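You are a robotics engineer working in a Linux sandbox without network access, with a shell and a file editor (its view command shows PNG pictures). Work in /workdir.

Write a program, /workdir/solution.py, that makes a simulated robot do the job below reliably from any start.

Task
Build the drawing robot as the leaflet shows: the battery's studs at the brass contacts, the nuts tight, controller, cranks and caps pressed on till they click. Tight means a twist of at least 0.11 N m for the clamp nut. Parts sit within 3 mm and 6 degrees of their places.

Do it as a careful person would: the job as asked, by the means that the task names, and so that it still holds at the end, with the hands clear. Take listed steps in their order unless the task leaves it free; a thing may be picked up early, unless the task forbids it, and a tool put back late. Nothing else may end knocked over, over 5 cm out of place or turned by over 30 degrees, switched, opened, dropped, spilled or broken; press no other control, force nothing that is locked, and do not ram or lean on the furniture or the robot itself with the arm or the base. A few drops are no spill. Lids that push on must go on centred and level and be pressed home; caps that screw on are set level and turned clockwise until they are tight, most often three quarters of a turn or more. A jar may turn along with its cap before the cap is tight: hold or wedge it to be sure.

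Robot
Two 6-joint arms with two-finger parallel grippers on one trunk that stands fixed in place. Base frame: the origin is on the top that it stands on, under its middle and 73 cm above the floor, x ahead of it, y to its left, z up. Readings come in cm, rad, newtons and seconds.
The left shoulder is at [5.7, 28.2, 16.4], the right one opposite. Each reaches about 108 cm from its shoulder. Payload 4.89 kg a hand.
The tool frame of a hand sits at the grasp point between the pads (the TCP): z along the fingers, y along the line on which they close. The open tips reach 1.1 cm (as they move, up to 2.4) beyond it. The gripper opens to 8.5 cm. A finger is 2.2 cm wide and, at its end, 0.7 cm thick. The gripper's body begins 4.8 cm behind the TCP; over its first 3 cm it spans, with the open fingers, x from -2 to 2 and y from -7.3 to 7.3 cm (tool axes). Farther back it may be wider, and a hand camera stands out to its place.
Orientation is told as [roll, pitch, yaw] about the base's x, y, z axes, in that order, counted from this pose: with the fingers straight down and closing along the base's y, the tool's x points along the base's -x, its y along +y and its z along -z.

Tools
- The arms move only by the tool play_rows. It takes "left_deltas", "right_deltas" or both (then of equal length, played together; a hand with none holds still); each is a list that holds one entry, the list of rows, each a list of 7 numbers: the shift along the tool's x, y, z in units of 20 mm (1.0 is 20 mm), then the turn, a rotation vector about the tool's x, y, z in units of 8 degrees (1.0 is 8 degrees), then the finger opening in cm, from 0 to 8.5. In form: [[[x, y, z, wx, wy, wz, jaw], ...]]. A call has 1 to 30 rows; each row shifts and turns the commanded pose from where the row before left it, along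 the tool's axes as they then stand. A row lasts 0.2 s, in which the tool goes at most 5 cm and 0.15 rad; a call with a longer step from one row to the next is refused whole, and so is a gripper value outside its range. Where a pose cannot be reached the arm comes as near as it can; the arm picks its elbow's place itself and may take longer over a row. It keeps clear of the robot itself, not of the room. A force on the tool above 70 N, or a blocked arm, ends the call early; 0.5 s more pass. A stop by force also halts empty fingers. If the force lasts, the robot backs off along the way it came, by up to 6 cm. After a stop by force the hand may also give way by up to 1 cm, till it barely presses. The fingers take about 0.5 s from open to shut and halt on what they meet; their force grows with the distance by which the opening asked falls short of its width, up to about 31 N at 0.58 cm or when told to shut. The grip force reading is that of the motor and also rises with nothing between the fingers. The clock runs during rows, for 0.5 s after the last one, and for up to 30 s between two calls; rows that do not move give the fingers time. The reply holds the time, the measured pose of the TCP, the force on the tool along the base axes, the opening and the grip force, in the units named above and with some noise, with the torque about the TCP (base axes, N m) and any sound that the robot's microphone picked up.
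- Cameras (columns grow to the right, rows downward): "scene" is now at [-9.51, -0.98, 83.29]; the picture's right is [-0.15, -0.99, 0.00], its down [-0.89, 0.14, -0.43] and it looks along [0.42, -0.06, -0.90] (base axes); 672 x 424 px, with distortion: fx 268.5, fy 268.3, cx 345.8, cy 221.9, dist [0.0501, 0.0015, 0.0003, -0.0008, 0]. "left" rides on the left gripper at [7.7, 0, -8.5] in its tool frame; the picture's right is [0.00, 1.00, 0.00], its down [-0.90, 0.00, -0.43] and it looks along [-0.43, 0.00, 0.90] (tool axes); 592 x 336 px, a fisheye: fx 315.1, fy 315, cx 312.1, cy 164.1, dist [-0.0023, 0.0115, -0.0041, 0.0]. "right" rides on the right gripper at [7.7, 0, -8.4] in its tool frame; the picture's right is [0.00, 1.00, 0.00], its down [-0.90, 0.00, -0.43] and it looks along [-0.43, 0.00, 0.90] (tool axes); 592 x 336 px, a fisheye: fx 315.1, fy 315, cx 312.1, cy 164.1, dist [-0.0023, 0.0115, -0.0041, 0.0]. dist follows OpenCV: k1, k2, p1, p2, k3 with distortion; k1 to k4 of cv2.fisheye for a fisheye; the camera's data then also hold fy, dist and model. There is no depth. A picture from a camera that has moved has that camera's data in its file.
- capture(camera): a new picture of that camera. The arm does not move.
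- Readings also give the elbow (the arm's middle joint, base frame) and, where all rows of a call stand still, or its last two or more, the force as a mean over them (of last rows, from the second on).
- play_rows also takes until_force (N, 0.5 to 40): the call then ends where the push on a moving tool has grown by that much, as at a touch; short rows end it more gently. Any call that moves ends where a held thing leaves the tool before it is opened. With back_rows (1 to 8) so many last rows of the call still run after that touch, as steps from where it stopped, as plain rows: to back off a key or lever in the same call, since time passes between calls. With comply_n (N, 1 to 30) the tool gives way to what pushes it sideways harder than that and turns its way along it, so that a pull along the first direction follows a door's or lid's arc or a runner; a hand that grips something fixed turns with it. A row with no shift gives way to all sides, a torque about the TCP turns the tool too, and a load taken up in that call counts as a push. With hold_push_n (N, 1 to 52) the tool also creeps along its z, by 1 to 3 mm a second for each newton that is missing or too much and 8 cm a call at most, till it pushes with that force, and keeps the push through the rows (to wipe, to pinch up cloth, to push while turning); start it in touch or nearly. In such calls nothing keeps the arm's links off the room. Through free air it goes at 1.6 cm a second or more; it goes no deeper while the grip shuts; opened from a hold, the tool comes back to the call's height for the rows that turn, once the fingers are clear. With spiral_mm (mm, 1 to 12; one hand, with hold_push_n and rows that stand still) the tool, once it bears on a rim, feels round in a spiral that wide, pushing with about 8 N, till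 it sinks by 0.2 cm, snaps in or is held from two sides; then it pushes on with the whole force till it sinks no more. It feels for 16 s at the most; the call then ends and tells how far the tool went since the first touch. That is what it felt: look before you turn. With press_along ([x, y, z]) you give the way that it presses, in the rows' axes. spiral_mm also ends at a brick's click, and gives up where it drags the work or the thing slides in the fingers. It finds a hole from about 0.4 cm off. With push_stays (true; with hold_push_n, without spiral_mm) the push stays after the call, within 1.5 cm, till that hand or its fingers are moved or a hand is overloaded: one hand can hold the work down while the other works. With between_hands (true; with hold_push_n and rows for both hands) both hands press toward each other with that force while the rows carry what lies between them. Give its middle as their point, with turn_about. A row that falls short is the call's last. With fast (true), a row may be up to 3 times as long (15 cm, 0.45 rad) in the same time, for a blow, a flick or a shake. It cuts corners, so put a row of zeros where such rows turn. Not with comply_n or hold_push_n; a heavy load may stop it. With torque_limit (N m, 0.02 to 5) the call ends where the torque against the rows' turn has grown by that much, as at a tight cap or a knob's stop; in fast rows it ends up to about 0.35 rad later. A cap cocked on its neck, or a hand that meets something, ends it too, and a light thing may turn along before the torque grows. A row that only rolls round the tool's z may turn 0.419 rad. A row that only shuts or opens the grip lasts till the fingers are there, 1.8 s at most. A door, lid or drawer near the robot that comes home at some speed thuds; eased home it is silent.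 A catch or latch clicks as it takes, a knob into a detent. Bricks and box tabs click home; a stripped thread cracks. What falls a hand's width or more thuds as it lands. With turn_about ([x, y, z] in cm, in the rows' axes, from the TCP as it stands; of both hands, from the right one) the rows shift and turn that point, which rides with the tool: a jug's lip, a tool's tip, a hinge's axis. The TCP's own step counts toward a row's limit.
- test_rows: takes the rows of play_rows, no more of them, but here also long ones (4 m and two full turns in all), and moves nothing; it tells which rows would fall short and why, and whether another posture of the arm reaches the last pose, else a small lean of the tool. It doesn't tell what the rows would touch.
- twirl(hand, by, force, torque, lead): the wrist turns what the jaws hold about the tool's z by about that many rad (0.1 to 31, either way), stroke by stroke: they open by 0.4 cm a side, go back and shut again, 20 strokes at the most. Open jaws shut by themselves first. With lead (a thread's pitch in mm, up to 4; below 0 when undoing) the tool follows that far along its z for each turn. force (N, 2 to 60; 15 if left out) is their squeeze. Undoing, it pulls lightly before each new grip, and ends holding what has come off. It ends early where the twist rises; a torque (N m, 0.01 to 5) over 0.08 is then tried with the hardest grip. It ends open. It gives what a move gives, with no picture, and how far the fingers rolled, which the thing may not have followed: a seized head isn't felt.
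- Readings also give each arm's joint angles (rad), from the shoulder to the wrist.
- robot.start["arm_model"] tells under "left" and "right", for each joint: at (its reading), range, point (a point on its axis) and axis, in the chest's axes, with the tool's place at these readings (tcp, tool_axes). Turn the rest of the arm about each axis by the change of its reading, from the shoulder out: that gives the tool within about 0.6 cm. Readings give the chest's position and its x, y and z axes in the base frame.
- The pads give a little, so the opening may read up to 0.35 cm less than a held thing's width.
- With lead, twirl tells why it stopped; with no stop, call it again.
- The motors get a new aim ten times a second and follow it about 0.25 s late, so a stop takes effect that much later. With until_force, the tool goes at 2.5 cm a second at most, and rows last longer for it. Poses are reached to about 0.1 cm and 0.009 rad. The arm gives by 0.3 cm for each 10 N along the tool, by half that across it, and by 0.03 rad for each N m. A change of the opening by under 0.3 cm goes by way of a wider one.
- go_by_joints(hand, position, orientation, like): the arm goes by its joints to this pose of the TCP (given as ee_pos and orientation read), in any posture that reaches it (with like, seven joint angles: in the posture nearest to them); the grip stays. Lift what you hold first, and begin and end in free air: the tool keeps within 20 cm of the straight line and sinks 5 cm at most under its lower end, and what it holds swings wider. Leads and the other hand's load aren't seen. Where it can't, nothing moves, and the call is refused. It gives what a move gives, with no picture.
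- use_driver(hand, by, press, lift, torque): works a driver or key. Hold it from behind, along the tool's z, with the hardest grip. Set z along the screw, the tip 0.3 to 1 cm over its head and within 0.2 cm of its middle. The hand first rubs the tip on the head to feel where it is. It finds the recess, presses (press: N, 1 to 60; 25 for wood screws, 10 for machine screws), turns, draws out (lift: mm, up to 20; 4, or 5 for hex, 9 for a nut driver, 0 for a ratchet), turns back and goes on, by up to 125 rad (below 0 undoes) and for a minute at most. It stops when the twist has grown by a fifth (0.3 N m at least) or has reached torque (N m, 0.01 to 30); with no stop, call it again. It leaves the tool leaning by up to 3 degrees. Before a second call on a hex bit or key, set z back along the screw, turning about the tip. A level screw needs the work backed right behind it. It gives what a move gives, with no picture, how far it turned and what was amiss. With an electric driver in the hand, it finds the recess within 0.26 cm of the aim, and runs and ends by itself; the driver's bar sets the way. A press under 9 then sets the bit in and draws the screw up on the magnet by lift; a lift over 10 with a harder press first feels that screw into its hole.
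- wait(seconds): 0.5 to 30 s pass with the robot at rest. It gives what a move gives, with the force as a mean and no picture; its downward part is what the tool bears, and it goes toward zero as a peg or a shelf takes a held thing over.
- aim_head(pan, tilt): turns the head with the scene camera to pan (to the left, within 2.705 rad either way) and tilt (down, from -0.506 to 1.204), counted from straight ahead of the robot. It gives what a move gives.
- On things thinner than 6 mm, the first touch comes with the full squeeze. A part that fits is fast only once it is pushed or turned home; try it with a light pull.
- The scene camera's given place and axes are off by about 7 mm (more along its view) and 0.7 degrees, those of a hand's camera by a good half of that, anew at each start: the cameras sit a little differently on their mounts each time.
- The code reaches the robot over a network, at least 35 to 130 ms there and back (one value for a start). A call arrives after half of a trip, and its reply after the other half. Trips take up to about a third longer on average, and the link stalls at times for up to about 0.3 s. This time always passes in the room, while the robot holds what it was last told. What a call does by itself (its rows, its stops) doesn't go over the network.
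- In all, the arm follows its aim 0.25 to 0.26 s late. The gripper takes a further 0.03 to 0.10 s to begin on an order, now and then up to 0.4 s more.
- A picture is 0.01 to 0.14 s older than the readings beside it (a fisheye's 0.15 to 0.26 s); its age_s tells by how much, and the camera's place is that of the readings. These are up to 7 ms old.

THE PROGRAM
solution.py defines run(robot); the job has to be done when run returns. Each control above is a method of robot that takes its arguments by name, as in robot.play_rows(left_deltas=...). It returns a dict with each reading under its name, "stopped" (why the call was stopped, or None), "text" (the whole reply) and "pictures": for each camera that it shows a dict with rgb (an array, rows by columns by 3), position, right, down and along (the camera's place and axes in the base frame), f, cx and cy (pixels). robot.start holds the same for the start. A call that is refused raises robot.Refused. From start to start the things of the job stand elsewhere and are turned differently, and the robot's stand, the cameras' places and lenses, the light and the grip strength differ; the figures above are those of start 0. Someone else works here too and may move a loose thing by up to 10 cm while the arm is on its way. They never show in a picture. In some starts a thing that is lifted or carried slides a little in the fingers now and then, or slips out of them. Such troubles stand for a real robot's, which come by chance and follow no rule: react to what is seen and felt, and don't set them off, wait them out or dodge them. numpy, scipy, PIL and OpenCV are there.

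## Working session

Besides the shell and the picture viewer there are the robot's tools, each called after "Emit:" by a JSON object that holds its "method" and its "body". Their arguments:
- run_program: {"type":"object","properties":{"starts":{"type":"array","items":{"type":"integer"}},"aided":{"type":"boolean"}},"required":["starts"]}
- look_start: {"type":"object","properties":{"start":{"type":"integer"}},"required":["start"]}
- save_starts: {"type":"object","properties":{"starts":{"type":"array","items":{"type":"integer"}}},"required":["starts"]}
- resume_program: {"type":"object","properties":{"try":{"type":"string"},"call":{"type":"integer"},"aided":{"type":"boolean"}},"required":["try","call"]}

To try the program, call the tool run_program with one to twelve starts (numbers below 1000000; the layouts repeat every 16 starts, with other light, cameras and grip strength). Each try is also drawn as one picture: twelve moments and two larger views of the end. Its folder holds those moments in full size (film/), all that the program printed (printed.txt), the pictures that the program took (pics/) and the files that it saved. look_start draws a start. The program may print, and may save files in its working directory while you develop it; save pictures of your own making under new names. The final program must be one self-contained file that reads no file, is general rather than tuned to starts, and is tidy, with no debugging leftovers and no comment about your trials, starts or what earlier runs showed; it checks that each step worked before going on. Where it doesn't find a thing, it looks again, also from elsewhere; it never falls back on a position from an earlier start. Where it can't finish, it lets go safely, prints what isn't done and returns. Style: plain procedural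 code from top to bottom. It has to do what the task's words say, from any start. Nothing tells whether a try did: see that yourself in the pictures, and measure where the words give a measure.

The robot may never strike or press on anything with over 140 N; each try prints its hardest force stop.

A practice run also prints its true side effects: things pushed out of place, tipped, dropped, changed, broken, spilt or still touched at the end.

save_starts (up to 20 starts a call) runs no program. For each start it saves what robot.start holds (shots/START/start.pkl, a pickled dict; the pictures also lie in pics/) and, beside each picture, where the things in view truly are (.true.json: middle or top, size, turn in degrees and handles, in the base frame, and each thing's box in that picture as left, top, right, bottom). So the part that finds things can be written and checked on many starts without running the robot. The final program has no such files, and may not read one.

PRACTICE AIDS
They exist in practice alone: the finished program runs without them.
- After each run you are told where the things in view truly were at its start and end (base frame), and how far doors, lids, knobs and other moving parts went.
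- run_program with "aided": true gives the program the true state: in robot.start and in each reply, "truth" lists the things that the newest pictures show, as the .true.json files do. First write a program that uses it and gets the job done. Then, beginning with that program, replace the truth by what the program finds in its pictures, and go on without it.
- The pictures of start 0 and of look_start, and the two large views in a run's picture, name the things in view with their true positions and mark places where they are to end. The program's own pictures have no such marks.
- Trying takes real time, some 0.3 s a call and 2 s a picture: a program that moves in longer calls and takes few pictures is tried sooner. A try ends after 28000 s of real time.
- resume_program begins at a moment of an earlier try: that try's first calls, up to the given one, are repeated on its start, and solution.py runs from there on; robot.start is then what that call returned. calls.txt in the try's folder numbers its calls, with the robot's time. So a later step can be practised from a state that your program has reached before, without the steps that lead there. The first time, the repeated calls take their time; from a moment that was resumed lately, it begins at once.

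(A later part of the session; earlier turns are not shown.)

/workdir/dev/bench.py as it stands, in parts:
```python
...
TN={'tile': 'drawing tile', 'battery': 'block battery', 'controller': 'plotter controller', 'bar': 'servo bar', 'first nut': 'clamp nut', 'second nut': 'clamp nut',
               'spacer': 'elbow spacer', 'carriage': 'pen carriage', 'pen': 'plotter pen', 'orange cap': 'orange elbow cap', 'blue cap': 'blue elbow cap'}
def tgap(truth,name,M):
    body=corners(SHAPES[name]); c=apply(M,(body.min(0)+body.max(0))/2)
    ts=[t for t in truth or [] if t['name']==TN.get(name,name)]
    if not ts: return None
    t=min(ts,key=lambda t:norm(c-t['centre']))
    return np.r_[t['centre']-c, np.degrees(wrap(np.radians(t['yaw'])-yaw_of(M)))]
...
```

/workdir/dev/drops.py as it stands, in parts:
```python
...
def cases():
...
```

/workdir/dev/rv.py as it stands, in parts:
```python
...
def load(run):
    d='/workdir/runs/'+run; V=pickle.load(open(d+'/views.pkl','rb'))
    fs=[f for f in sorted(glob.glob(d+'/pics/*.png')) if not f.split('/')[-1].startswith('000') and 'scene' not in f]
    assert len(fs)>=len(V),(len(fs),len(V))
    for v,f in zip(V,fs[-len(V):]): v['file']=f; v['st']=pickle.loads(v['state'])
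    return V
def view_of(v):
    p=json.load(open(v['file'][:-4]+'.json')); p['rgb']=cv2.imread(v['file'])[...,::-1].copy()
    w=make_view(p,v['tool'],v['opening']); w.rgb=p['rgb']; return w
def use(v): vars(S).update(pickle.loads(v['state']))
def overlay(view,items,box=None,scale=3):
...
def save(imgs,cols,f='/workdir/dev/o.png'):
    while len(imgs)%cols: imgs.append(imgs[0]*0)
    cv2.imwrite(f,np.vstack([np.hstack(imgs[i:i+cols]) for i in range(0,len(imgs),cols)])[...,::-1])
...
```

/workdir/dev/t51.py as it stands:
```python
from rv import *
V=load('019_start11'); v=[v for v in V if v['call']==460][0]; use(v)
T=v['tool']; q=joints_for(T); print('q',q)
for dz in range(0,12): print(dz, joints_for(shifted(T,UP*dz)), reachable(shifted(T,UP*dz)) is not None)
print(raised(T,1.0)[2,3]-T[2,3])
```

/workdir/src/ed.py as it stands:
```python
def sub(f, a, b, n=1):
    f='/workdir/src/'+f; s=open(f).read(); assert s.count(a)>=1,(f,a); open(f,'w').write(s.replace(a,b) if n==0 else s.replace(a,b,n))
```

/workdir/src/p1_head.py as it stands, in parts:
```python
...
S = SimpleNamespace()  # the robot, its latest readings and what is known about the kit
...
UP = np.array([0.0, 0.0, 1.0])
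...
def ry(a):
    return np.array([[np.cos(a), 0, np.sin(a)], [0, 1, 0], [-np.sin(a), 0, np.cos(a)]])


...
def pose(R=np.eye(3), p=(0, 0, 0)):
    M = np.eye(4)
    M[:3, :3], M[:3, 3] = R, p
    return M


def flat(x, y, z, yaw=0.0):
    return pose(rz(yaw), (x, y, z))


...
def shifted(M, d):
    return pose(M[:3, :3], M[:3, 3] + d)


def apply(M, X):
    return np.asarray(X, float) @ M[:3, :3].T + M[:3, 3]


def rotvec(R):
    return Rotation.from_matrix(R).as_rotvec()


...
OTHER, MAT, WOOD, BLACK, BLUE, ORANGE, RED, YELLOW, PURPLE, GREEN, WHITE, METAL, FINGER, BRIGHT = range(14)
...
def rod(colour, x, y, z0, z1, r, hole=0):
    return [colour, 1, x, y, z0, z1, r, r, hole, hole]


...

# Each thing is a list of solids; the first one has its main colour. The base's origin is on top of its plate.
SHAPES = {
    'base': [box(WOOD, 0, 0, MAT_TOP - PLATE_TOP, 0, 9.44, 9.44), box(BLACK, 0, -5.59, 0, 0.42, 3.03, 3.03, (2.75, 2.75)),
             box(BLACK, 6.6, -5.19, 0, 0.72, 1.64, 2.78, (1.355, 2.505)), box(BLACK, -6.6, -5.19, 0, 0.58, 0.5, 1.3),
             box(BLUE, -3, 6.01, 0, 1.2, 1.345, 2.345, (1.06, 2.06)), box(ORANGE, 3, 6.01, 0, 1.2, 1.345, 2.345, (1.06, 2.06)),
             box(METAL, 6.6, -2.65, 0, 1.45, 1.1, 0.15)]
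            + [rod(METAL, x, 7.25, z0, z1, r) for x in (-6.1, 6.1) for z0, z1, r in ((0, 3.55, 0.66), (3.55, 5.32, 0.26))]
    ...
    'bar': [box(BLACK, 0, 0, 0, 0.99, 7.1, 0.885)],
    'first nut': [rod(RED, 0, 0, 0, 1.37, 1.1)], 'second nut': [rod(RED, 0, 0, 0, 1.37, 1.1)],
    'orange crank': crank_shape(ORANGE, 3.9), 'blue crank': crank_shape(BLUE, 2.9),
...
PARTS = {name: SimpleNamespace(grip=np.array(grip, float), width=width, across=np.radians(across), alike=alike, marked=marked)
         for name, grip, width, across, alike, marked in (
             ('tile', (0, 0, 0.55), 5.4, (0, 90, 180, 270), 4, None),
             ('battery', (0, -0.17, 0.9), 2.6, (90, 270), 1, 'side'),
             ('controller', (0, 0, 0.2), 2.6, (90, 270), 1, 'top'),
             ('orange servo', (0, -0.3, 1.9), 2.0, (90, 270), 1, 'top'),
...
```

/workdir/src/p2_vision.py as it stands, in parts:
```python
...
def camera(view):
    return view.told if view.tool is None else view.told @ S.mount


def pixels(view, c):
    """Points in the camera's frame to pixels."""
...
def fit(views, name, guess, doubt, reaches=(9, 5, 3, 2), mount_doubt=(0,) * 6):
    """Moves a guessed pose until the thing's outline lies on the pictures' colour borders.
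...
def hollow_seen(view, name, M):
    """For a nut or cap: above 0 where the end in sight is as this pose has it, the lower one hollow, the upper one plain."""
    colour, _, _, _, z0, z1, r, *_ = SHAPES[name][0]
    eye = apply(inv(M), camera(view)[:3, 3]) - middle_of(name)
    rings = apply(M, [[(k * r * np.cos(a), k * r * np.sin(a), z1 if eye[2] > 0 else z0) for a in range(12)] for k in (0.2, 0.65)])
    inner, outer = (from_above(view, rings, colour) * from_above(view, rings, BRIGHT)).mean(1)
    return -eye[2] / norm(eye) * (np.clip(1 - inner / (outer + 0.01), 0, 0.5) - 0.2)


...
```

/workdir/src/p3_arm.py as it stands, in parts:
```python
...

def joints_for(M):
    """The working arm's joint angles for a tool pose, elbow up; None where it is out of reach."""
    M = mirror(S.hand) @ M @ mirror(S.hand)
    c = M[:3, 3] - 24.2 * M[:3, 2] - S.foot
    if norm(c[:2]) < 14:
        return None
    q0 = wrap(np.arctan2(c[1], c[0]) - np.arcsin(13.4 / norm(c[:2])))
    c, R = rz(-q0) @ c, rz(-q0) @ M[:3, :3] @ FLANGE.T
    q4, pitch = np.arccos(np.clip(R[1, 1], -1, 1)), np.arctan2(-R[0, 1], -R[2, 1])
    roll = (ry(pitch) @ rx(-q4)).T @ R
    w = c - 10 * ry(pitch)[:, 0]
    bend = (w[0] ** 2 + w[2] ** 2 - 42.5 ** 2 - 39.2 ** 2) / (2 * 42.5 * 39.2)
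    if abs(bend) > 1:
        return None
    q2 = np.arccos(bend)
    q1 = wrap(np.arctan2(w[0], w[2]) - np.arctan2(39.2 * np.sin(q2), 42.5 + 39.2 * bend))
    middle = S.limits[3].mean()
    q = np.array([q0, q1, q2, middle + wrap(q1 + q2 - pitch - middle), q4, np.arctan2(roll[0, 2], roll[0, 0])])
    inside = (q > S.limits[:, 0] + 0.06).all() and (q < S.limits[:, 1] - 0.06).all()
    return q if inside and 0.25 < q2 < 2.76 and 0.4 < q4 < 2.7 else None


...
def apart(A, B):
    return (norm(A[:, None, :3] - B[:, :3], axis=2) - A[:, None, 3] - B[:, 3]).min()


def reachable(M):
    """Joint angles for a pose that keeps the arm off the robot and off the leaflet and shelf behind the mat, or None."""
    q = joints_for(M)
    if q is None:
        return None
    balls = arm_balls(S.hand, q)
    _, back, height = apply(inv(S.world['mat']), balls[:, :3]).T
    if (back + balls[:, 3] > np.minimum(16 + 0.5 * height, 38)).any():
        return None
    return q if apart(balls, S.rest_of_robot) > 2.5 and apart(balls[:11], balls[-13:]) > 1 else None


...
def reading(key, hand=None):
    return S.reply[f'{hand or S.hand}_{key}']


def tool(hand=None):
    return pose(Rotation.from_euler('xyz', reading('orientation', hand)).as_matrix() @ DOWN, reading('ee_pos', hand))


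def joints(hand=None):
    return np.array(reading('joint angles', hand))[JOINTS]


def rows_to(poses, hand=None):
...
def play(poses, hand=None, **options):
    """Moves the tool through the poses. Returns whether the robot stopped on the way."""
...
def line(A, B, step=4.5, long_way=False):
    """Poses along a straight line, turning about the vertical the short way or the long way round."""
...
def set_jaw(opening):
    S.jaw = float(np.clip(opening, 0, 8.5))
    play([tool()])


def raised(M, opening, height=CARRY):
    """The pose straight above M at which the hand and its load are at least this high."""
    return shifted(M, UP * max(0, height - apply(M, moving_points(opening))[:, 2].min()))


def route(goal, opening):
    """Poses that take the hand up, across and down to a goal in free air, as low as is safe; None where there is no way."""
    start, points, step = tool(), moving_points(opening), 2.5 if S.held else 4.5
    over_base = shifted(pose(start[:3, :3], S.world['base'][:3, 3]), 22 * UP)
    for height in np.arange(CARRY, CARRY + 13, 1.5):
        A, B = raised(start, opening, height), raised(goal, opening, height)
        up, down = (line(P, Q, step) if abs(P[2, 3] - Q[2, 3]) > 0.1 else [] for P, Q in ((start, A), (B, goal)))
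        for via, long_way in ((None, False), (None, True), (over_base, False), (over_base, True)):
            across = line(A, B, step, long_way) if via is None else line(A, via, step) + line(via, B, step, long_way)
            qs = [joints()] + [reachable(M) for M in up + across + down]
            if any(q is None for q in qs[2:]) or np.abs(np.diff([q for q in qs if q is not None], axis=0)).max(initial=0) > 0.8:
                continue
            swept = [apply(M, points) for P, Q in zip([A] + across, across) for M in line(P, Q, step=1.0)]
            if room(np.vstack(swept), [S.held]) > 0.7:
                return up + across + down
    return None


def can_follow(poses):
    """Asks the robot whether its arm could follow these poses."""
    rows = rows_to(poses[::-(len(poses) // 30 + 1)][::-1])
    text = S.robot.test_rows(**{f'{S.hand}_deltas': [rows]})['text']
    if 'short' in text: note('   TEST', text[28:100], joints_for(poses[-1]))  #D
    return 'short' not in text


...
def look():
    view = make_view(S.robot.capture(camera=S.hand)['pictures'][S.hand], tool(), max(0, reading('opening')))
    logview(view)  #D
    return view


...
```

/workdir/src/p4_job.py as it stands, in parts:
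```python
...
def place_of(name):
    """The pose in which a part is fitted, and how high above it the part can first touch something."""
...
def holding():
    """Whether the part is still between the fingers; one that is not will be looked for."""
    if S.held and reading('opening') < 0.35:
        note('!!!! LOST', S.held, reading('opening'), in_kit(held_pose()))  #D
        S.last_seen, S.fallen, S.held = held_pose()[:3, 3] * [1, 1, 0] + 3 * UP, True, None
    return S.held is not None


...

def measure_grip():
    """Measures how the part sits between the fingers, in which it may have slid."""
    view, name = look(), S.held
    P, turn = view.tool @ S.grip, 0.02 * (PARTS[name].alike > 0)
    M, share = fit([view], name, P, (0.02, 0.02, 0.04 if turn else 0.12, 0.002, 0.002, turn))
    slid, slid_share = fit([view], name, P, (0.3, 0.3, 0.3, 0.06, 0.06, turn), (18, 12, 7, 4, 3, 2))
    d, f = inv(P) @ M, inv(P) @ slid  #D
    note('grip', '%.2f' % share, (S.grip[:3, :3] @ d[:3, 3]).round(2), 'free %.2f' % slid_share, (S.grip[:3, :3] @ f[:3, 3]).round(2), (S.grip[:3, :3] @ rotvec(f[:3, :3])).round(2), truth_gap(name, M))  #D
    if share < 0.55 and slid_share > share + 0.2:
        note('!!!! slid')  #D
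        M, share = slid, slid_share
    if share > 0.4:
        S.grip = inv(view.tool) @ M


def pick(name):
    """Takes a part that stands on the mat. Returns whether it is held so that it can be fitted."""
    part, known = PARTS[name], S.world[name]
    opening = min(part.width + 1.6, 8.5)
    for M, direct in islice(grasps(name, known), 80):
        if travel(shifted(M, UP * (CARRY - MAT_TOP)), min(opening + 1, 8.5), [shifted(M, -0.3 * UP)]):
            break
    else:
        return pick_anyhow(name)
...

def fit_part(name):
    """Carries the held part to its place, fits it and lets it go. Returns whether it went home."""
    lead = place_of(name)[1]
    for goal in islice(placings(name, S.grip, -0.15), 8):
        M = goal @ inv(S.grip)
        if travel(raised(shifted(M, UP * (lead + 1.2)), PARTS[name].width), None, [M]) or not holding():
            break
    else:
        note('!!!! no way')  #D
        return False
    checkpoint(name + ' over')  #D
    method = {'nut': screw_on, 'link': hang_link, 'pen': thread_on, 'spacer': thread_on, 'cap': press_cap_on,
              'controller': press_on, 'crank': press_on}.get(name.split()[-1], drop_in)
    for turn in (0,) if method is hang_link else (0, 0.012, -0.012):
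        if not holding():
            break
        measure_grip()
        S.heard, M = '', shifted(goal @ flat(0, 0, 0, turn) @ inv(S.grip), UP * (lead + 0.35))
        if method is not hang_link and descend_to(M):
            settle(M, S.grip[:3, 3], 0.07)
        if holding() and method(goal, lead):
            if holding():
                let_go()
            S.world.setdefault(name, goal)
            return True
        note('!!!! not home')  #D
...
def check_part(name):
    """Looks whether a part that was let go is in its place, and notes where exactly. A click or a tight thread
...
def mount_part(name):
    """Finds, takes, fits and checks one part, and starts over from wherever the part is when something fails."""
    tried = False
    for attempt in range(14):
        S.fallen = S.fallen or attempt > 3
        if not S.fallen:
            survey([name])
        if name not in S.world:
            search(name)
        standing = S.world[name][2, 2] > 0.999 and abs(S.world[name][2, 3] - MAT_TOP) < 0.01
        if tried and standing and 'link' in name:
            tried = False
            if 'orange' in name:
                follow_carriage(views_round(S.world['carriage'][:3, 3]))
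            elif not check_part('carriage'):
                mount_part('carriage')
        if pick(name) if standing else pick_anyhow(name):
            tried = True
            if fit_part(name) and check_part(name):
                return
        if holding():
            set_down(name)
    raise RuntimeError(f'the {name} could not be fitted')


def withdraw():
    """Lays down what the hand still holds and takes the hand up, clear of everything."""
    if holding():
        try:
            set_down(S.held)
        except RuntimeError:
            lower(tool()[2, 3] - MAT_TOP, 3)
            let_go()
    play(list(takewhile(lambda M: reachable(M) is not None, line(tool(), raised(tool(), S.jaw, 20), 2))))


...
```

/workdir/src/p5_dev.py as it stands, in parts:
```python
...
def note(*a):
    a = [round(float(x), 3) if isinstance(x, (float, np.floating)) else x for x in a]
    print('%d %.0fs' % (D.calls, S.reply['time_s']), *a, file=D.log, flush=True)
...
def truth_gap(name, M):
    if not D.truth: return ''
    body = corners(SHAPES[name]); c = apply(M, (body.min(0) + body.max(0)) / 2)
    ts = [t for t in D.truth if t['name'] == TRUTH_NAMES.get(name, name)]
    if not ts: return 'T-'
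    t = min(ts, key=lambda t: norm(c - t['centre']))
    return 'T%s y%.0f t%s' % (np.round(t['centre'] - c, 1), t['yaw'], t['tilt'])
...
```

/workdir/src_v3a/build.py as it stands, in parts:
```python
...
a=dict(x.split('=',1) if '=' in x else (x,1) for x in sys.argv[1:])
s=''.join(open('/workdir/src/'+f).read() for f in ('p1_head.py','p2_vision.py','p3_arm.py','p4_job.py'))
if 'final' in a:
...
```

```bash
cd /workdir/dev && cat > t52.py <<'EOF'
from rv import *
from bench import TN,tgap
import multiprocessing as mp
cv2.setNumThreads(1)
def hyps(view,name,G):
    if not PARTS[name].alike: G=G@flat(0,0,0,np.arctan2(-G[1,0],G[1,1]))
    P=view.tool@G; turn=0.02*(PARTS[name].alike>0); across=np.rint(np.abs(G[1,:3]))
    out=[(P,0)]
    out.append(fit([view],name,P,(0.03,0.03,0.06,0.002,0.002,turn)))
    tr=0.3-0.24*across
    out.append(fit([view],name,P,(*tr,0.002,0.002,turn),(14,9,5,3,2)))
    out.append(fit([view],name,P,(*tr,*(0.002+0.1*across[:2]),turn),(18,12,7,4,3,2)))
    out.append(fit([view],name,shifted(P,-0.7*UP),(*tr,*(0.002+0.1*across[:2]),turn),(18,12,7,4,3,2)))
    return out
def job(run):
    V=load(run); out=[]; prev=None; rng=np.random.default_rng(1)
    for v in V:
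        n=v['st']['held']
        if not n: prev=None; continue
        use(v); w=view_of(v)
        if prev!=n: G0=S.grip; k=0
        prev=n; k+=1
        if k>2: continue
        for mode in (0,1):
            if mode and k==1: continue
            G=G0
            if mode:
                c=np.array([0,0,1.8]); G=pose(p=c+[rng.normal()*0.15,0,-rng.uniform(0.2,0.9)])@pose(ry(rng.normal()*0.08))@pose(p=-c)@G0
            H=hyps(w,n,G); es=[]
            for M,s in H:
                g=tgap(v['truth'],n,M)
                if g is not None: es.append([*(w.tool[:3,:3].T@g[:3]),np.degrees(np.arccos(min(1,M[2,2]))),s])
            ts=[t['tilt'] for t in v['truth'] if t['name']==TN.get(n,n)]
            if es: out.append((n,k,mode,np.array(es),run,v['call'],max(ts)))
    return out
if __name__=='__main__':
    runs=sorted(os.path.basename(d) for d in glob.glob('/workdir/runs/01[69]_*'))
    with mp.Pool(2) as p: R=sum(p.map(job,runs,1),[])
    pickle.dump(R,open('t52.pkl','wb'))
EOF
time python3 t52.py; cat > t53.py <<'EOF'
import pickle,numpy as np
np.set_printoptions(precision=2,suppress=True,linewidth=200)
R=pickle.load(open('t52.pkl','rb'))
names=list(dict.fromkeys(r[0] for r in R))
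def choose(E,pen):
    s=E[:,4]-np.array(pen); s[0]=0.4; return E[s.argmax()]
for mode in (0,1):
    print('mode',mode)
    for n in names:
        rs=[r for r in R if r[0]==n and r[1]==2 and r[2]==mode and r[6]<3 ]
        if mode==0: rs=[r for r in rs if np.abs(r[3][0,:3]).max()<0.5]
        if not rs: continue
        row=[]
        for pen in ((0,0,9,9,9),(0,9,0,9,9),(0,0,0.08,0.2,0.22),(0,0,0.12,0.3,0.3)):
            E=np.array([choose(r[3],pen) for r in rs]); xy=np.hypot(E[:,0],E[:,1])
            row.append('xy %.2f/%.2f z %.2f/%.2f t%3.1f'%(np.sqrt((xy**2).mean()),xy.max(),np.sqrt((E[:,2]**2).mean()),np.abs(E[:,2]).max(),E[:,3].max()))
        print('%-9s'%n[:9],len(rs),' | '.join(row))
print('real slides')
for r in R:
    if r[2]==0 and (np.abs(r[3][0,:3]).max()>0.45 or r[6]>4): print(r[4][4:],r[5],r[0],'tilt',r[6],'prior',r[3][0,:3],'H',r[3][1:,4],'best',r[3][r[3][:,4].argmax()])
EOF
python3 t53.py
```

```text
mode 0
tile      19 xy 0.08/0.13 z 0.09/0.22 t0.5 | xy 0.40/0.95 z 0.36/0.98 t0.5 | xy 0.16/0.54 z 0.15/0.37 t11.9 | xy 0.08/0.13 z 0.09/0.22 t0.5
battery   18 xy 0.10/0.20 z 0.08/0.25 t0.6 | xy 0.11/0.24 z 0.11/0.24 t0.6 | xy 0.10/0.24 z 0.08/0.25 t0.6 | xy 0.11/0.24 z 0.08/0.25 t0.6
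controlle 18 xy 0.07/0.13 z 0.04/0.10 t0.5 | xy 0.08/0.13 z 0.03/0.06 t0.5 | xy 0.07/0.13 z 0.04/0.10 t0.5 | xy 0.07/0.13 z 0.04/0.10 t0.5
orange se 18 xy 0.09/0.16 z 0.07/0.14 t0.5 | xy 0.18/0.26 z 0.18/0.25 t0.5 | xy 0.13/0.26 z 0.13/0.25 t0.5 | xy 0.12/0.26 z 0.12/0.25 t0.5
blue serv 16 xy 0.08/0.17 z 0.06/0.10 t0.4 | xy 0.16/0.27 z 0.17/0.23 t0.4 | xy 0.12/0.19 z 0.11/0.23 t0.4 | xy 0.10/0.19 z 0.09/0.23 t0.4
bar       18 xy 0.10/0.17 z 0.06/0.11 t0.5 | xy 0.09/0.16 z 0.17/0.26 t0.5 | xy 0.10/0.17 z 0.06/0.11 t0.5 | xy 0.10/0.17 z 0.06/0.11 t0.5
first nut 15 xy 0.11/0.21 z 0.07/0.11 t0.4 | xy 0.33/0.42 z 0.29/0.36 t0.4 | xy 0.33/0.61 z 0.31/0.58 t1.6 | xy 0.30/0.42 z 0.27/0.36 t0.4
second nu 16 xy 0.10/0.17 z 0.06/0.12 t0.5 | xy 0.32/0.38 z 0.27/0.37 t0.5 | xy 0.29/0.49 z 0.27/0.54 t2.7 | xy 0.25/0.38 z 0.23/0.37 t0.5
orange cr 18 xy 0.23/0.35 z 0.03/0.06 t0.4 | xy 0.21/0.30 z 0.07/0.12 t0.4 | xy 0.23/0.35 z 0.03/0.06 t0.4 | xy 0.23/0.35 z 0.03/0.06 t0.4
blue cran 18 xy 0.20/0.26 z 0.04/0.08 t0.3 | xy 0.22/0.29 z 0.07/0.12 t0.3 | xy 0.20/0.26 z 0.04/0.08 t0.3 | xy 0.20/0.26 z 0.04/0.08 t0.3
spacer    19 xy 0.08/0.19 z 0.10/0.38 t0.5 | xy 0.11/0.22 z 0.06/0.14 t0.5 | xy 0.10/0.22 z 0.06/0.14 t0.5 | xy 0.09/0.22 z 0.06/0.14 t0.5
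carriage  25 xy 0.10/0.18 z 0.03/0.07 t2.4 | xy 0.10/0.22 z 0.08/0.30 t2.4 | xy 0.11/0.22 z 0.04/0.17 t2.4 | xy 0.11/0.22 z 0.04/0.17 t2.4
blue link 16 xy 0.08/0.13 z 0.04/0.07 t0.6 | xy 0.08/0.13 z 0.05/0.10 t0.6 | xy 0.08/0.13 z 0.04/0.07 t0.6 | xy 0.08/0.13 z 0.04/0.07 t0.6
orange li 15 xy 0.07/0.13 z 0.07/0.16 t0.5 | xy 0.07/0.13 z 0.07/0.15 t0.5 | xy 0.07/0.13 z 0.07/0.16 t0.5 | xy 0.07/0.13 z 0.07/0.16 t0.5
pen       14 xy 0.10/0.16 z 0.05/0.09 t1.2 | xy 0.13/0.28 z 0.07/0.16 t1.2 | xy 0.10/0.16 z 0.05/0.09 t1.2 | xy 0.10/0.16 z 0.05/0.09 t1.2
blue cap  13 xy 0.07/0.12 z 0.08/0.21 t0.8 | xy 0.09/0.17 z 0.10/0.21 t0.8 | xy 0.21/0.52 z 0.21/0.58 t1.7 | xy 0.21/0.52 z 0.21/0.58 t1.7
mode 1
tile      19 xy 0.15/0.24 z 0.51/0.89 t1.8 | xy 0.42/0.88 z 0.37/0.90 t1.9 | xy 0.15/0.43 z 0.24/0.42 t13.0 | xy 0.15/0.43 z 0.25/0.44 t13.0
battery   19 xy 7.05/30.71 z 0.47/1.92 t39.6 | xy 7.05/30.71 z 0.46/1.92 t39.6 | xy 7.05/30.71 z 0.46/1.92 t39.6 | xy 7.05/30.71 z 0.46/1.92 t39.6
controlle 18 xy 0.07/0.12 z 0.14/0.25 t2.2 | xy 0.08/0.14 z 0.11/0.19 t2.2 | xy 0.07/0.13 z 0.13/0.25 t2.2 | xy 0.07/0.12 z 0.14/0.25 t2.2
orange se 18 xy 0.12/0.22 z 0.53/0.65 t2.8 | xy 0.18/0.27 z 0.16/0.29 t2.8 | xy 0.18/0.27 z 0.22/0.55 t2.8 | xy 0.18/0.27 z 0.28/0.56 t2.8
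blue serv 16 xy 0.13/0.25 z 0.68/0.77 t2.5 | xy 0.15/0.25 z 0.23/0.51 t2.5 | xy 0.15/0.25 z 0.23/0.51 t2.5 | xy 0.15/0.25 z 0.23/0.51 t2.5
bar       18 xy 0.09/0.14 z 0.25/0.31 t1.6 | xy 0.09/0.15 z 0.25/0.35 t1.6 | xy 0.09/0.14 z 0.25/0.31 t1.6 | xy 0.09/0.14 z 0.25/0.31 t1.6
first nut 15 xy 0.20/0.33 z 0.30/0.38 t0.4 | xy 0.27/0.38 z 0.21/0.29 t0.4 | xy 0.33/0.46 z 0.30/0.50 t1.6 | xy 0.30/0.46 z 0.25/0.43 t1.6
second nu 16 xy 0.10/0.18 z 0.47/0.53 t4.9 | xy 0.19/0.31 z 0.11/0.22 t4.9 | xy 0.30/0.44 z 0.24/0.36 t12.4 | xy 0.28/0.46 z 0.21/0.36 t10.7
orange cr 18 xy 0.54/0.74 z 0.69/0.75 t1.0 | xy 0.17/0.27 z 0.07/0.11 t1.0 | xy 0.17/0.27 z 0.07/0.11 t1.0 | xy 0.17/0.27 z 0.07/0.11 t1.0
blue cran 18 xy 0.22/0.33 z 0.16/0.21 t1.1 | xy 0.25/0.32 z 0.13/0.20 t1.1 | xy 0.22/0.31 z 0.14/0.20 t1.1 | xy 0.22/0.31 z 0.14/0.20 t1.1
spacer    20 xy 0.30/0.39 z 0.48/0.71 t2.9 | xy 0.12/0.25 z 0.17/0.43 t2.9 | xy 0.15/0.33 z 0.23/0.48 t2.9 | xy 0.16/0.33 z 0.25/0.54 t2.9
carriage  25 xy 0.22/0.34 z 0.80/0.92 t5.5 | xy 0.31/1.03 z 0.30/0.78 t5.4 | xy 0.30/1.03 z 0.36/0.80 t5.4 | xy 0.30/1.03 z 0.35/0.80 t5.4
blue link 16 xy 0.09/0.13 z 0.46/0.81 t3.3 | xy 0.09/0.13 z 0.17/0.39 t3.3 | xy 0.09/0.13 z 0.25/0.63 t3.3 | xy 0.09/0.13 z 0.27/0.63 t3.3
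orange li 15 xy 0.08/0.14 z 0.76/1.06 t3.7 | xy 0.08/0.13 z 0.31/0.63 t3.6 | xy 0.07/0.13 z 0.52/0.77 t3.7 | xy 0.08/0.13 z 0.55/0.77 t3.7
pen       14 xy 0.12/0.21 z 0.76/0.86 t2.4 | xy 0.17/0.24 z 0.47/0.88 t2.4 | xy 0.17/0.24 z 0.46/0.86 t2.4 | xy 0.17/0.24 z 0.46/0.86 t2.4
blue cap  13 xy 0.13/0.22 z 0.62/0.71 t4.1 | xy 0.21/0.35 z 0.45/0.71 t4.1 | xy 0.21/0.35 z 0.41/0.71 t4.1 | xy 0.21/0.35 z 0.41/0.71 t4.1
real slides
start14 66 tile tilt 19 prior [ 0.42  0.03 -0.87] H [0.34 0.65 0.83 0.84] best [ 0.26  0.   -0.08 13.74  0.84]
start14 69 tile tilt 19 prior [ 0.42 -0.06 -0.85] H [0.44 0.72 0.89 0.88] best [ 0.33 -0.03 -0.12 13.77  0.89]
start5 240 spacer tilt 2 prior [-0.05  0.   -0.5 ] H [0. 1. 1. 1.] best [ 0.14  0.02 -0.1   0.    1.  ]
start5 243 spacer tilt 2 prior [-0.08 -0.01 -0.51] H [0.   1.   1.   0.78] best [ 0.12  0.04 -0.14  0.17  1.  ]
start6 67 battery tilt 0 prior [-30.84  -1.45   1.52] H [0.01 0.   0.   0.04] best [-30.37  -1.35   0.75  38.64   0.04]
start12 156 blue servo tilt 8 prior [ 0.27 -0.06  0.93] H [0.35 0.69 0.78 0.7 ] best [-0.01 -0.09  0.31  5.16  0.78]
start6 168 blue servo tilt 5 prior [-0.26  0.03 -0.01] H [0.58 0.87 0.93 0.9 ] best [ 0.17  0.05 -0.12  0.38  0.93]
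real	3m5.007s
user	5m29.356s
sys	0m2.314s
```

```bash
cd /workdir/dev && cat > t54.py <<'EOF'
from rv import *
from bench import TN,tgap
imgs=[]
for run,want in (('019_start14','first nut'),('019_start20','second nut'),('019_start14','orange servo'),('019_start20','blue cap')):
    V=[v for v in load(run) if v['st']['held']==want]
    for v in V[:2]:
        use(v); w=view_of(v); P=w.tool@S.grip; g=tgap(v['truth'],want,P); P=shifted(P,g[:3])
        imgs.append(overlay(w,[(want,P)],(400,400),5))
save(imgs,4)
EOF
python3 t54.py
```

```text
(no output)
```

View /workdir/dev/o.png

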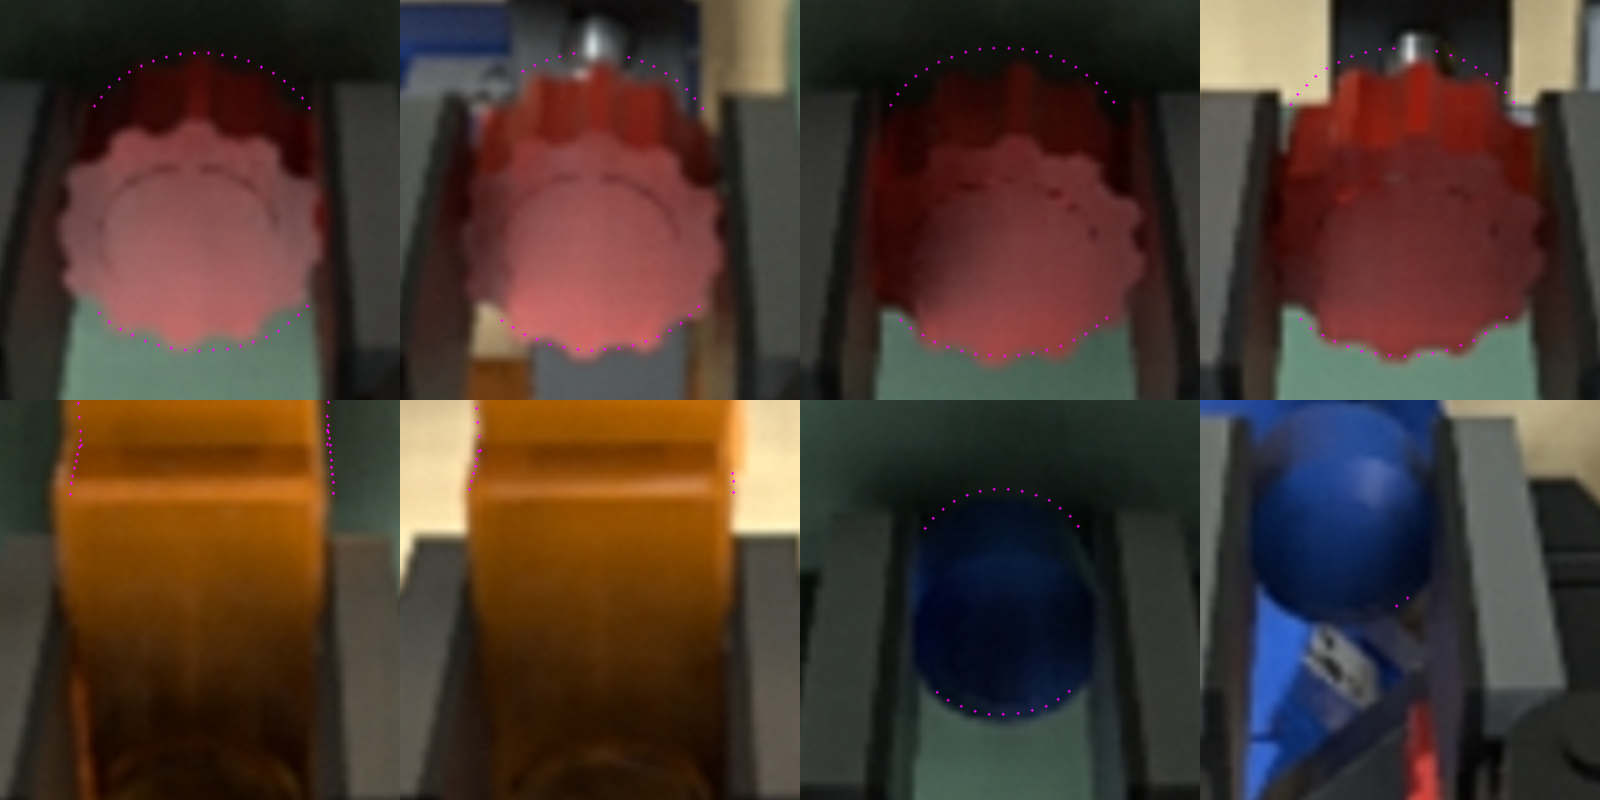

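```bash
cd /workdir/dev && cat > t55.py <<'EOF'
from drops import *
imgs=[]
for c in cases():
    if 'nut' in c['name'] and c['tilt']>40:
        for v in c['near'][:3]:
            use(v); w=view_of(v); uv=pixels(w,apply(inv(camera(w)),c['t']['centre']))
            imgs.append(cv2.resize(cv2.getRectSubPix(w.rgb,(64,64),tuple(map(float,uv))),None,fx=4,fy=4,interpolation=cv2.INTER_CUBIC))
V=load('019_start14'); L=[l.split() for l in open('/workdir/runs/019_start14/log.txt')]
for l in L:
    if l[2]=='placed' and l[4] in('nut','servo'):
        v=[v for v in V if v['call']<=int(l[0])][-1]; use(v); w=view_of(v); n=l[3]+' '+l[4]
        imgs.append(overlay(w,[(n,place_of(n)[0])],(256,256),4 if l[4]=='nut' else 2))
save(imgs[-12:],6)
EOF
python3 t55.py
```

```text
(no output)
```

View /workdir/dev/o.png

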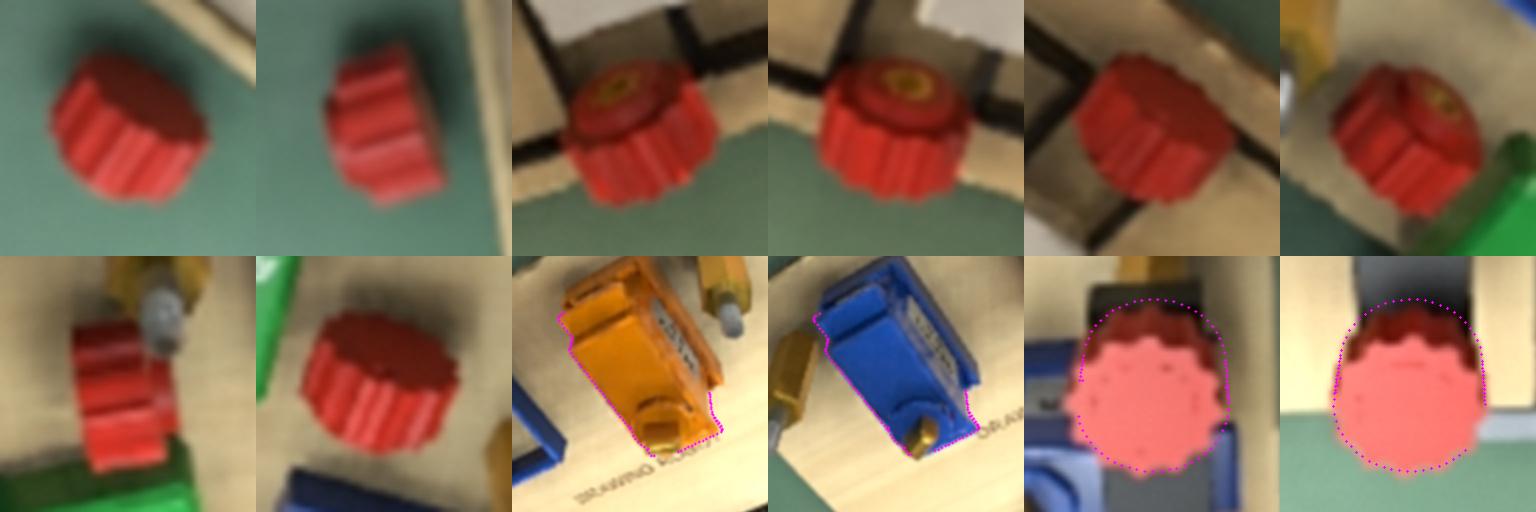

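```bash
cd /workdir/dev && cat > t56.py <<'EOF'
from rv import *
from bench import TN,tgap
import multiprocessing as mp, itertools
cv2.setNumThreads(1)
C=[]
for run in ('019_start14','019_start20','019_start21','019_start33','019_start23'):
    V=load(run); L=[l.split() for l in open(f'/workdir/runs/{run}/log.txt')]
    for n in ('first nut','second nut'):
        hv=[v for v in V if v['st']['held']==n][:2]
        c=[int(l[0]) for l in L if l[2]=='placed' and ' '.join(l[3:5])==n][0]
        pv=[v for v in V if v['call']<=c][-3:]
        C.append((n,hv,[view_of(v) for v in hv],pv,[view_of(v) for v in pv]))
def job(a):
    z0,z1,r=a; E=[]; sh=[]; dz=[]
    for n in ('first nut','second nut'): SHAPES[n]=[rod(RED,0,0,z0,z1,r),rod(RED,0,0,0,z0,0.8)]
    for n,hv,hw,pv,pw in C:
        G=hv[0]['st']['grip']
        for v,w in zip(hv,hw):
            use(v); M,s=fit([w],n,w.tool@G,(0.3,0.3,0.3,0.002,0.002,0)); E.append([*(w.tool[:3,:3].T@tgap(v['truth'],n,M)[:3]),s])
        use(pv[-1]); g=place_of(n)[0]; M,s=fit(pw,n,g,(0.3,0.3,0,0,0,0)); sh.append(s); dz.append(fit(pw,n,g,(0.3,0.3,0.3,0,0,0))[0][2,3]-g[2,3])
    return a,np.mean(E,0).round(2),np.std(E,0).round(2),round(np.mean(sh),2),round(np.mean(dz),2)
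with mp.Pool(2) as p:
    for r in p.map(job,list(itertools.product((0.2,0.3),(1.37,1.44),(1.07,1.11)))): print(*r)
EOF
python3 t56.py
```

```text
(0.2, 1.37, 1.07) [ 0.1   0.01 -0.06  0.89] [0.08 0.07 0.06 0.07] 0.8 0.21
(0.2, 1.37, 1.11) [ 0.17  0.02 -0.17  0.87] [0.06 0.08 0.04 0.08] 0.79 0.1
(0.2, 1.44, 1.07) [ 0.13  0.01 -0.11  0.88] [0.07 0.07 0.05 0.05] 0.78 0.13
(0.2, 1.44, 1.11) [ 0.15  0.02 -0.18  0.86] [0.12 0.07 0.1  0.1 ] 0.79 0.03
(0.3, 1.37, 1.07) [0.02 0.01 0.01 0.87] [0.07 0.06 0.05 0.08] 0.79 0.2
(0.3, 1.37, 1.11) [ 0.11  0.02 -0.11  0.91] [0.06 0.07 0.05 0.06] 0.83 0.1
(0.3, 1.44, 1.07) [ 0.06  0.01 -0.05  0.88] [0.07 0.07 0.05 0.06] 0.83 0.14
(0.3, 1.44, 1.11) [ 0.13  0.02 -0.16  0.87] [0.06 0.08 0.06 0.08] 0.83 0.03
```

```bash
cd /workdir/src && python3 - <<'EOF'
from ed import sub
sub('p1_head.py',"""    'first nut': [rod(RED, 0, 0, 0, 1.37, 1.1)], 'second nut': [rod(RED, 0, 0, 0, 1.37, 1.1)],""","""    'first nut': NUT, 'second nut': NUT,""")
sub('p1_head.py',"""# Each thing is a list of solids;""","""NUT = [rod(RED, 0, 0, 0.3, 1.4, 1.09), rod(RED, 0, 0, 0, 0.3, 0.8)]

# Each thing is a list of solids;""")
sub('p2_vision.py',"""    colour, _, _, _, z0, z1, r, *_ = SHAPES[name][0]
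""","""    colour, _, _, _, _, top, r, *_ = SHAPES[name][0]
""")
sub('p2_vision.py',"z1 if eye[2] > 0 else z0) for a in range(12)] for k in (0.2, 0.65)])","top * (eye[2] > 0)) for a in range(12)] for k in (0.2, 0.65)])")
A='p3_arm.py'
sub(A,'''def joints_for(M):
    """The working arm's joint angles for a tool pose, elbow up; None where it is out of reach."""''','''def joints_for(M, spare=1.0):
    """The working arm's joint angles for a tool pose, elbow up; None where it is out of reach.

    Goals are chosen with reach to spare; the way between them needs none."""''')
sub(A,'''    inside = (q > S.limits[:, 0] + 0.06).all() and (q < S.limits[:, 1] - 0.06).all()
    return q if inside and 0.25 < q2 < 2.76 and 0.4 < q4 < 2.7 else None''','''    low, high = np.maximum(S.limits[:, 0], (-9, -9, 0.12 + 0.14 * spare, -9, 0.35, -9)), np.minimum(S.limits[:, 1], (9, 9, 2.8, 9, 2.75, 9))
    return q if (np.minimum(q - low, high - q) > 0.02 + 0.04 * spare).all() else None''')
sub(A,'def reachable(M):','def reachable(M, spare=1.0):')
sub(A,'''    q = joints_for(M)
    if q is None:
        return None
    balls''','''    q = joints_for(M, spare)
    if q is None:
        return None
    balls''')
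sub(A,'''    if (back + balls[:, 3] > np.minimum(16 + 0.5 * height, 38)).any():
        return None
    return q if apart(balls, S.rest_of_robot) > 2.5 and apart(balls[:11], balls[-13:]) > 1 else None''','''    shelf = (np.minimum(16 + 0.5 * height, 38) - back - balls[:, 3]).min()
    return q if min(shelf + 0.5, apart(balls, S.rest_of_robot) - 2, apart(balls[:11], balls[-13:]) - 0.5) > 0.5 * spare else None''')
sub(A,'''            qs = [joints()] + [reachable(M) for M in up + across + down]
            if any(q is None for q in qs[2:]) or np.abs(np.diff([q for q in qs if q is not None], axis=0)).max(initial=0) > 0.8:''','''            qs = [joints()] + [reachable(M, 0) for M in up + across + down]
            if any(q is None for q in qs[2:]) or np.abs(np.diff([q for q in qs if q is not None], axis=0)).max(initial=0) > 0.8:''')
P='p4_job.py'
s=open(P).read()
a=s.index('def measure_grip'); b=s.index('def pick(name)')
s=s[:a]+'''def measure_grip():
    """Measures how the part sits between the fingers. Returns the share of its outline that was found,
    and whether it has slid far."""
    view, name, G = look(), S.held, S.grip
    turn = 0.02 * (PARTS[name].alike > 0)
    G = G if turn else G @ flat(0, 0, 0, np.arctan2(-G[1, 0], G[1, 1]))
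    P, pinched = view.tool @ G, np.rint(np.abs(G[1, :3]))
    M, share = fit([view], name, P, (0.04, 0.04, 0.06, 0.002, 0.002, turn))
    note('grip', '%.2f' % share, (inv(view.tool) @ M - G)[:3, 3].round(2), truth_gap(name, M))  #D
    if share < 0.65:
        loose = (*0.4 - 0.34 * pinched, *0.002 + 0.15 * pinched[:2], turn)
        slid, better = max((fit([view], name, shifted(P, -z * UP), loose, (18, 12, 7, 4, 3, 2)) for z in (0, 0.7)), key=lambda f: f[1])
        note('  free %.2f' % better, (inv(view.tool) @ slid - G)[:3, 3].round(2), rotvec((inv(view.tool) @ slid)[:3, :3] @ G[:3, :3].T).round(2), truth_gap(name, slid))  #D
        if better > max(share + 0.3, 0.6):
            note('!!!! slid')  #D
            M, share = slid, better
    if share > 0.4:
        S.grip = inv(view.tool) @ M
    moved = inv(G) @ S.grip
    return share, share > 0.4 and (norm(moved[:3, 3]) > 0.7 or moved[2, 2] < np.cos(0.09))


'''+s[b:]
open(P,'w').write(s)
sub(P,'''def fit_part(name):
    """Carries the held part to its place, fits it and lets it go. Returns whether it went home."""''','''def fit_part(name, fussy):
    """Carries the held part to its place, fits it and lets it go. Returns whether it went home.

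    With fussy, a part that has slid far in the fingers is not tried, so that it can be gripped afresh."""''')
sub(P,'''    for turn in (0,) if method is hang_link else (0, 0.012, -0.012):
        if not holding():
            break
        measure_grip()
''','''    for turn in (0,) if method in (hang_link, press_cap_on) or name == 'spacer' else (0, 0.012, -0.012):
        share, slid = measure_grip() if holding() else (1, False)
        if share < 0.4 and reachable(shifted(tool(), 5 * UP)) is not None:
            play(line(tool(), shifted(tool(), 5 * UP), 2.5))
            share, slid = measure_grip() if holding() else (1, False)
        if not holding() or slid and fussy:
            break
''')
sub(P,"if fit_part(name) and check_part(name):","if fit_part(name, attempt < 8 and name != 'pen') and check_part(name):")
sub(P,"lambda M: reachable(M) is not None, line(tool(), raised(tool(), S.jaw, 20)","lambda M: reachable(M, 0) is not None, line(tool(), raised(tool(), S.jaw, 20)")
EOF
cat > exp4.py <<'EOF'


# ---- drop rehearsal
_travel = travel
DROPS = SimpleNamespace(rng=None, n={}, total=0)
def travel(goal, opening=None, then=()):
    if DROPS.rng is None: DROPS.rng = np.random.default_rng(int(abs(S.robot.start['pictures']['scene']['position'][0]) * 1000) + 1)
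    r = DROPS.rng
    if S.held and not DROPS.n.get(S.held) and r.random() < RATE.get(S.held.split()[-1], 0.3):
        poses = route(goal, reading('opening'))
        if poses and len(poses) > 4 and can_follow(poses):
            DROPS.n[S.held] = 1
            k = int(r.integers(2, len(poses) - 1))
            if k > 3 and play(poses[:k - 3]): return False
            rows = rows_to(poses[max(0, k - 3):k + 2])
            for row in rows[-2:]: row[6] = min(8.5, reading('opening') + 2.5)
            S.reply = S.robot.play_rows(**{f'{S.hand}_deltas': [rows]})
            set_jaw(0)
            note('#### DROP', S.held)
            return False
    return _travel(goal, opening, then)
RATE = {'pen': 0.9, 'carriage': 0.7, 'servo': 0.5, 'nut': 0.4}
EOF
python3 build.py exp=exp4.py; cd ../dev; python3 t51.py | head -8
```

```text
1663 lines
q None
0 None False
1 None False
2 None False
3 None False
4 None False
5 None False
6 None False
```

```bash
cd /workdir/dev && cat > t51.py <<'EOF'
from rv import *
V=load('019_start11')
for c in (456,460):
    v=[v for v in V if v['call']==c][0]; use(v); T=v['tool']; print(T[:3,3])
    for dz in range(0,9,2): print(dz, joints_for(shifted(T,UP*dz),-3), [reachable(shifted(T,UP*dz),s) is not None for s in (0,1)])
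print(S.limits)
EOF
python3 t51.py
```

```text
[69.98 22.34 17.28]
0 [0.635 1.107 0.344 1.568 1.551 2.989] [True, True]
2 [0.635 1.132 0.241 1.49  1.551 2.989] [True, False]
4 None [False, False]
6 None [False, False]
8 None [False, False]
[69.75 22.45  9.84]
0 [0.639 1.09  0.569 1.782 1.556 2.998] [True, False]
2 [0.639 1.084 0.53  1.737 1.556 2.998] [True, False]
4 [0.639 1.082 0.482 1.687 1.556 2.998] [True, False]
6 [0.639 1.086 0.424 1.633 1.556 2.998] [True, False]
8 [0.639 1.097 0.35  1.57  1.556 2.998] [True, False]
[[-2.967  2.967]
 [-1.658  1.955]
 [ 0.035  2.862]
 [-1.152  4.765]
 [-2.967  2.967]
 [-3.054  3.054]]
```

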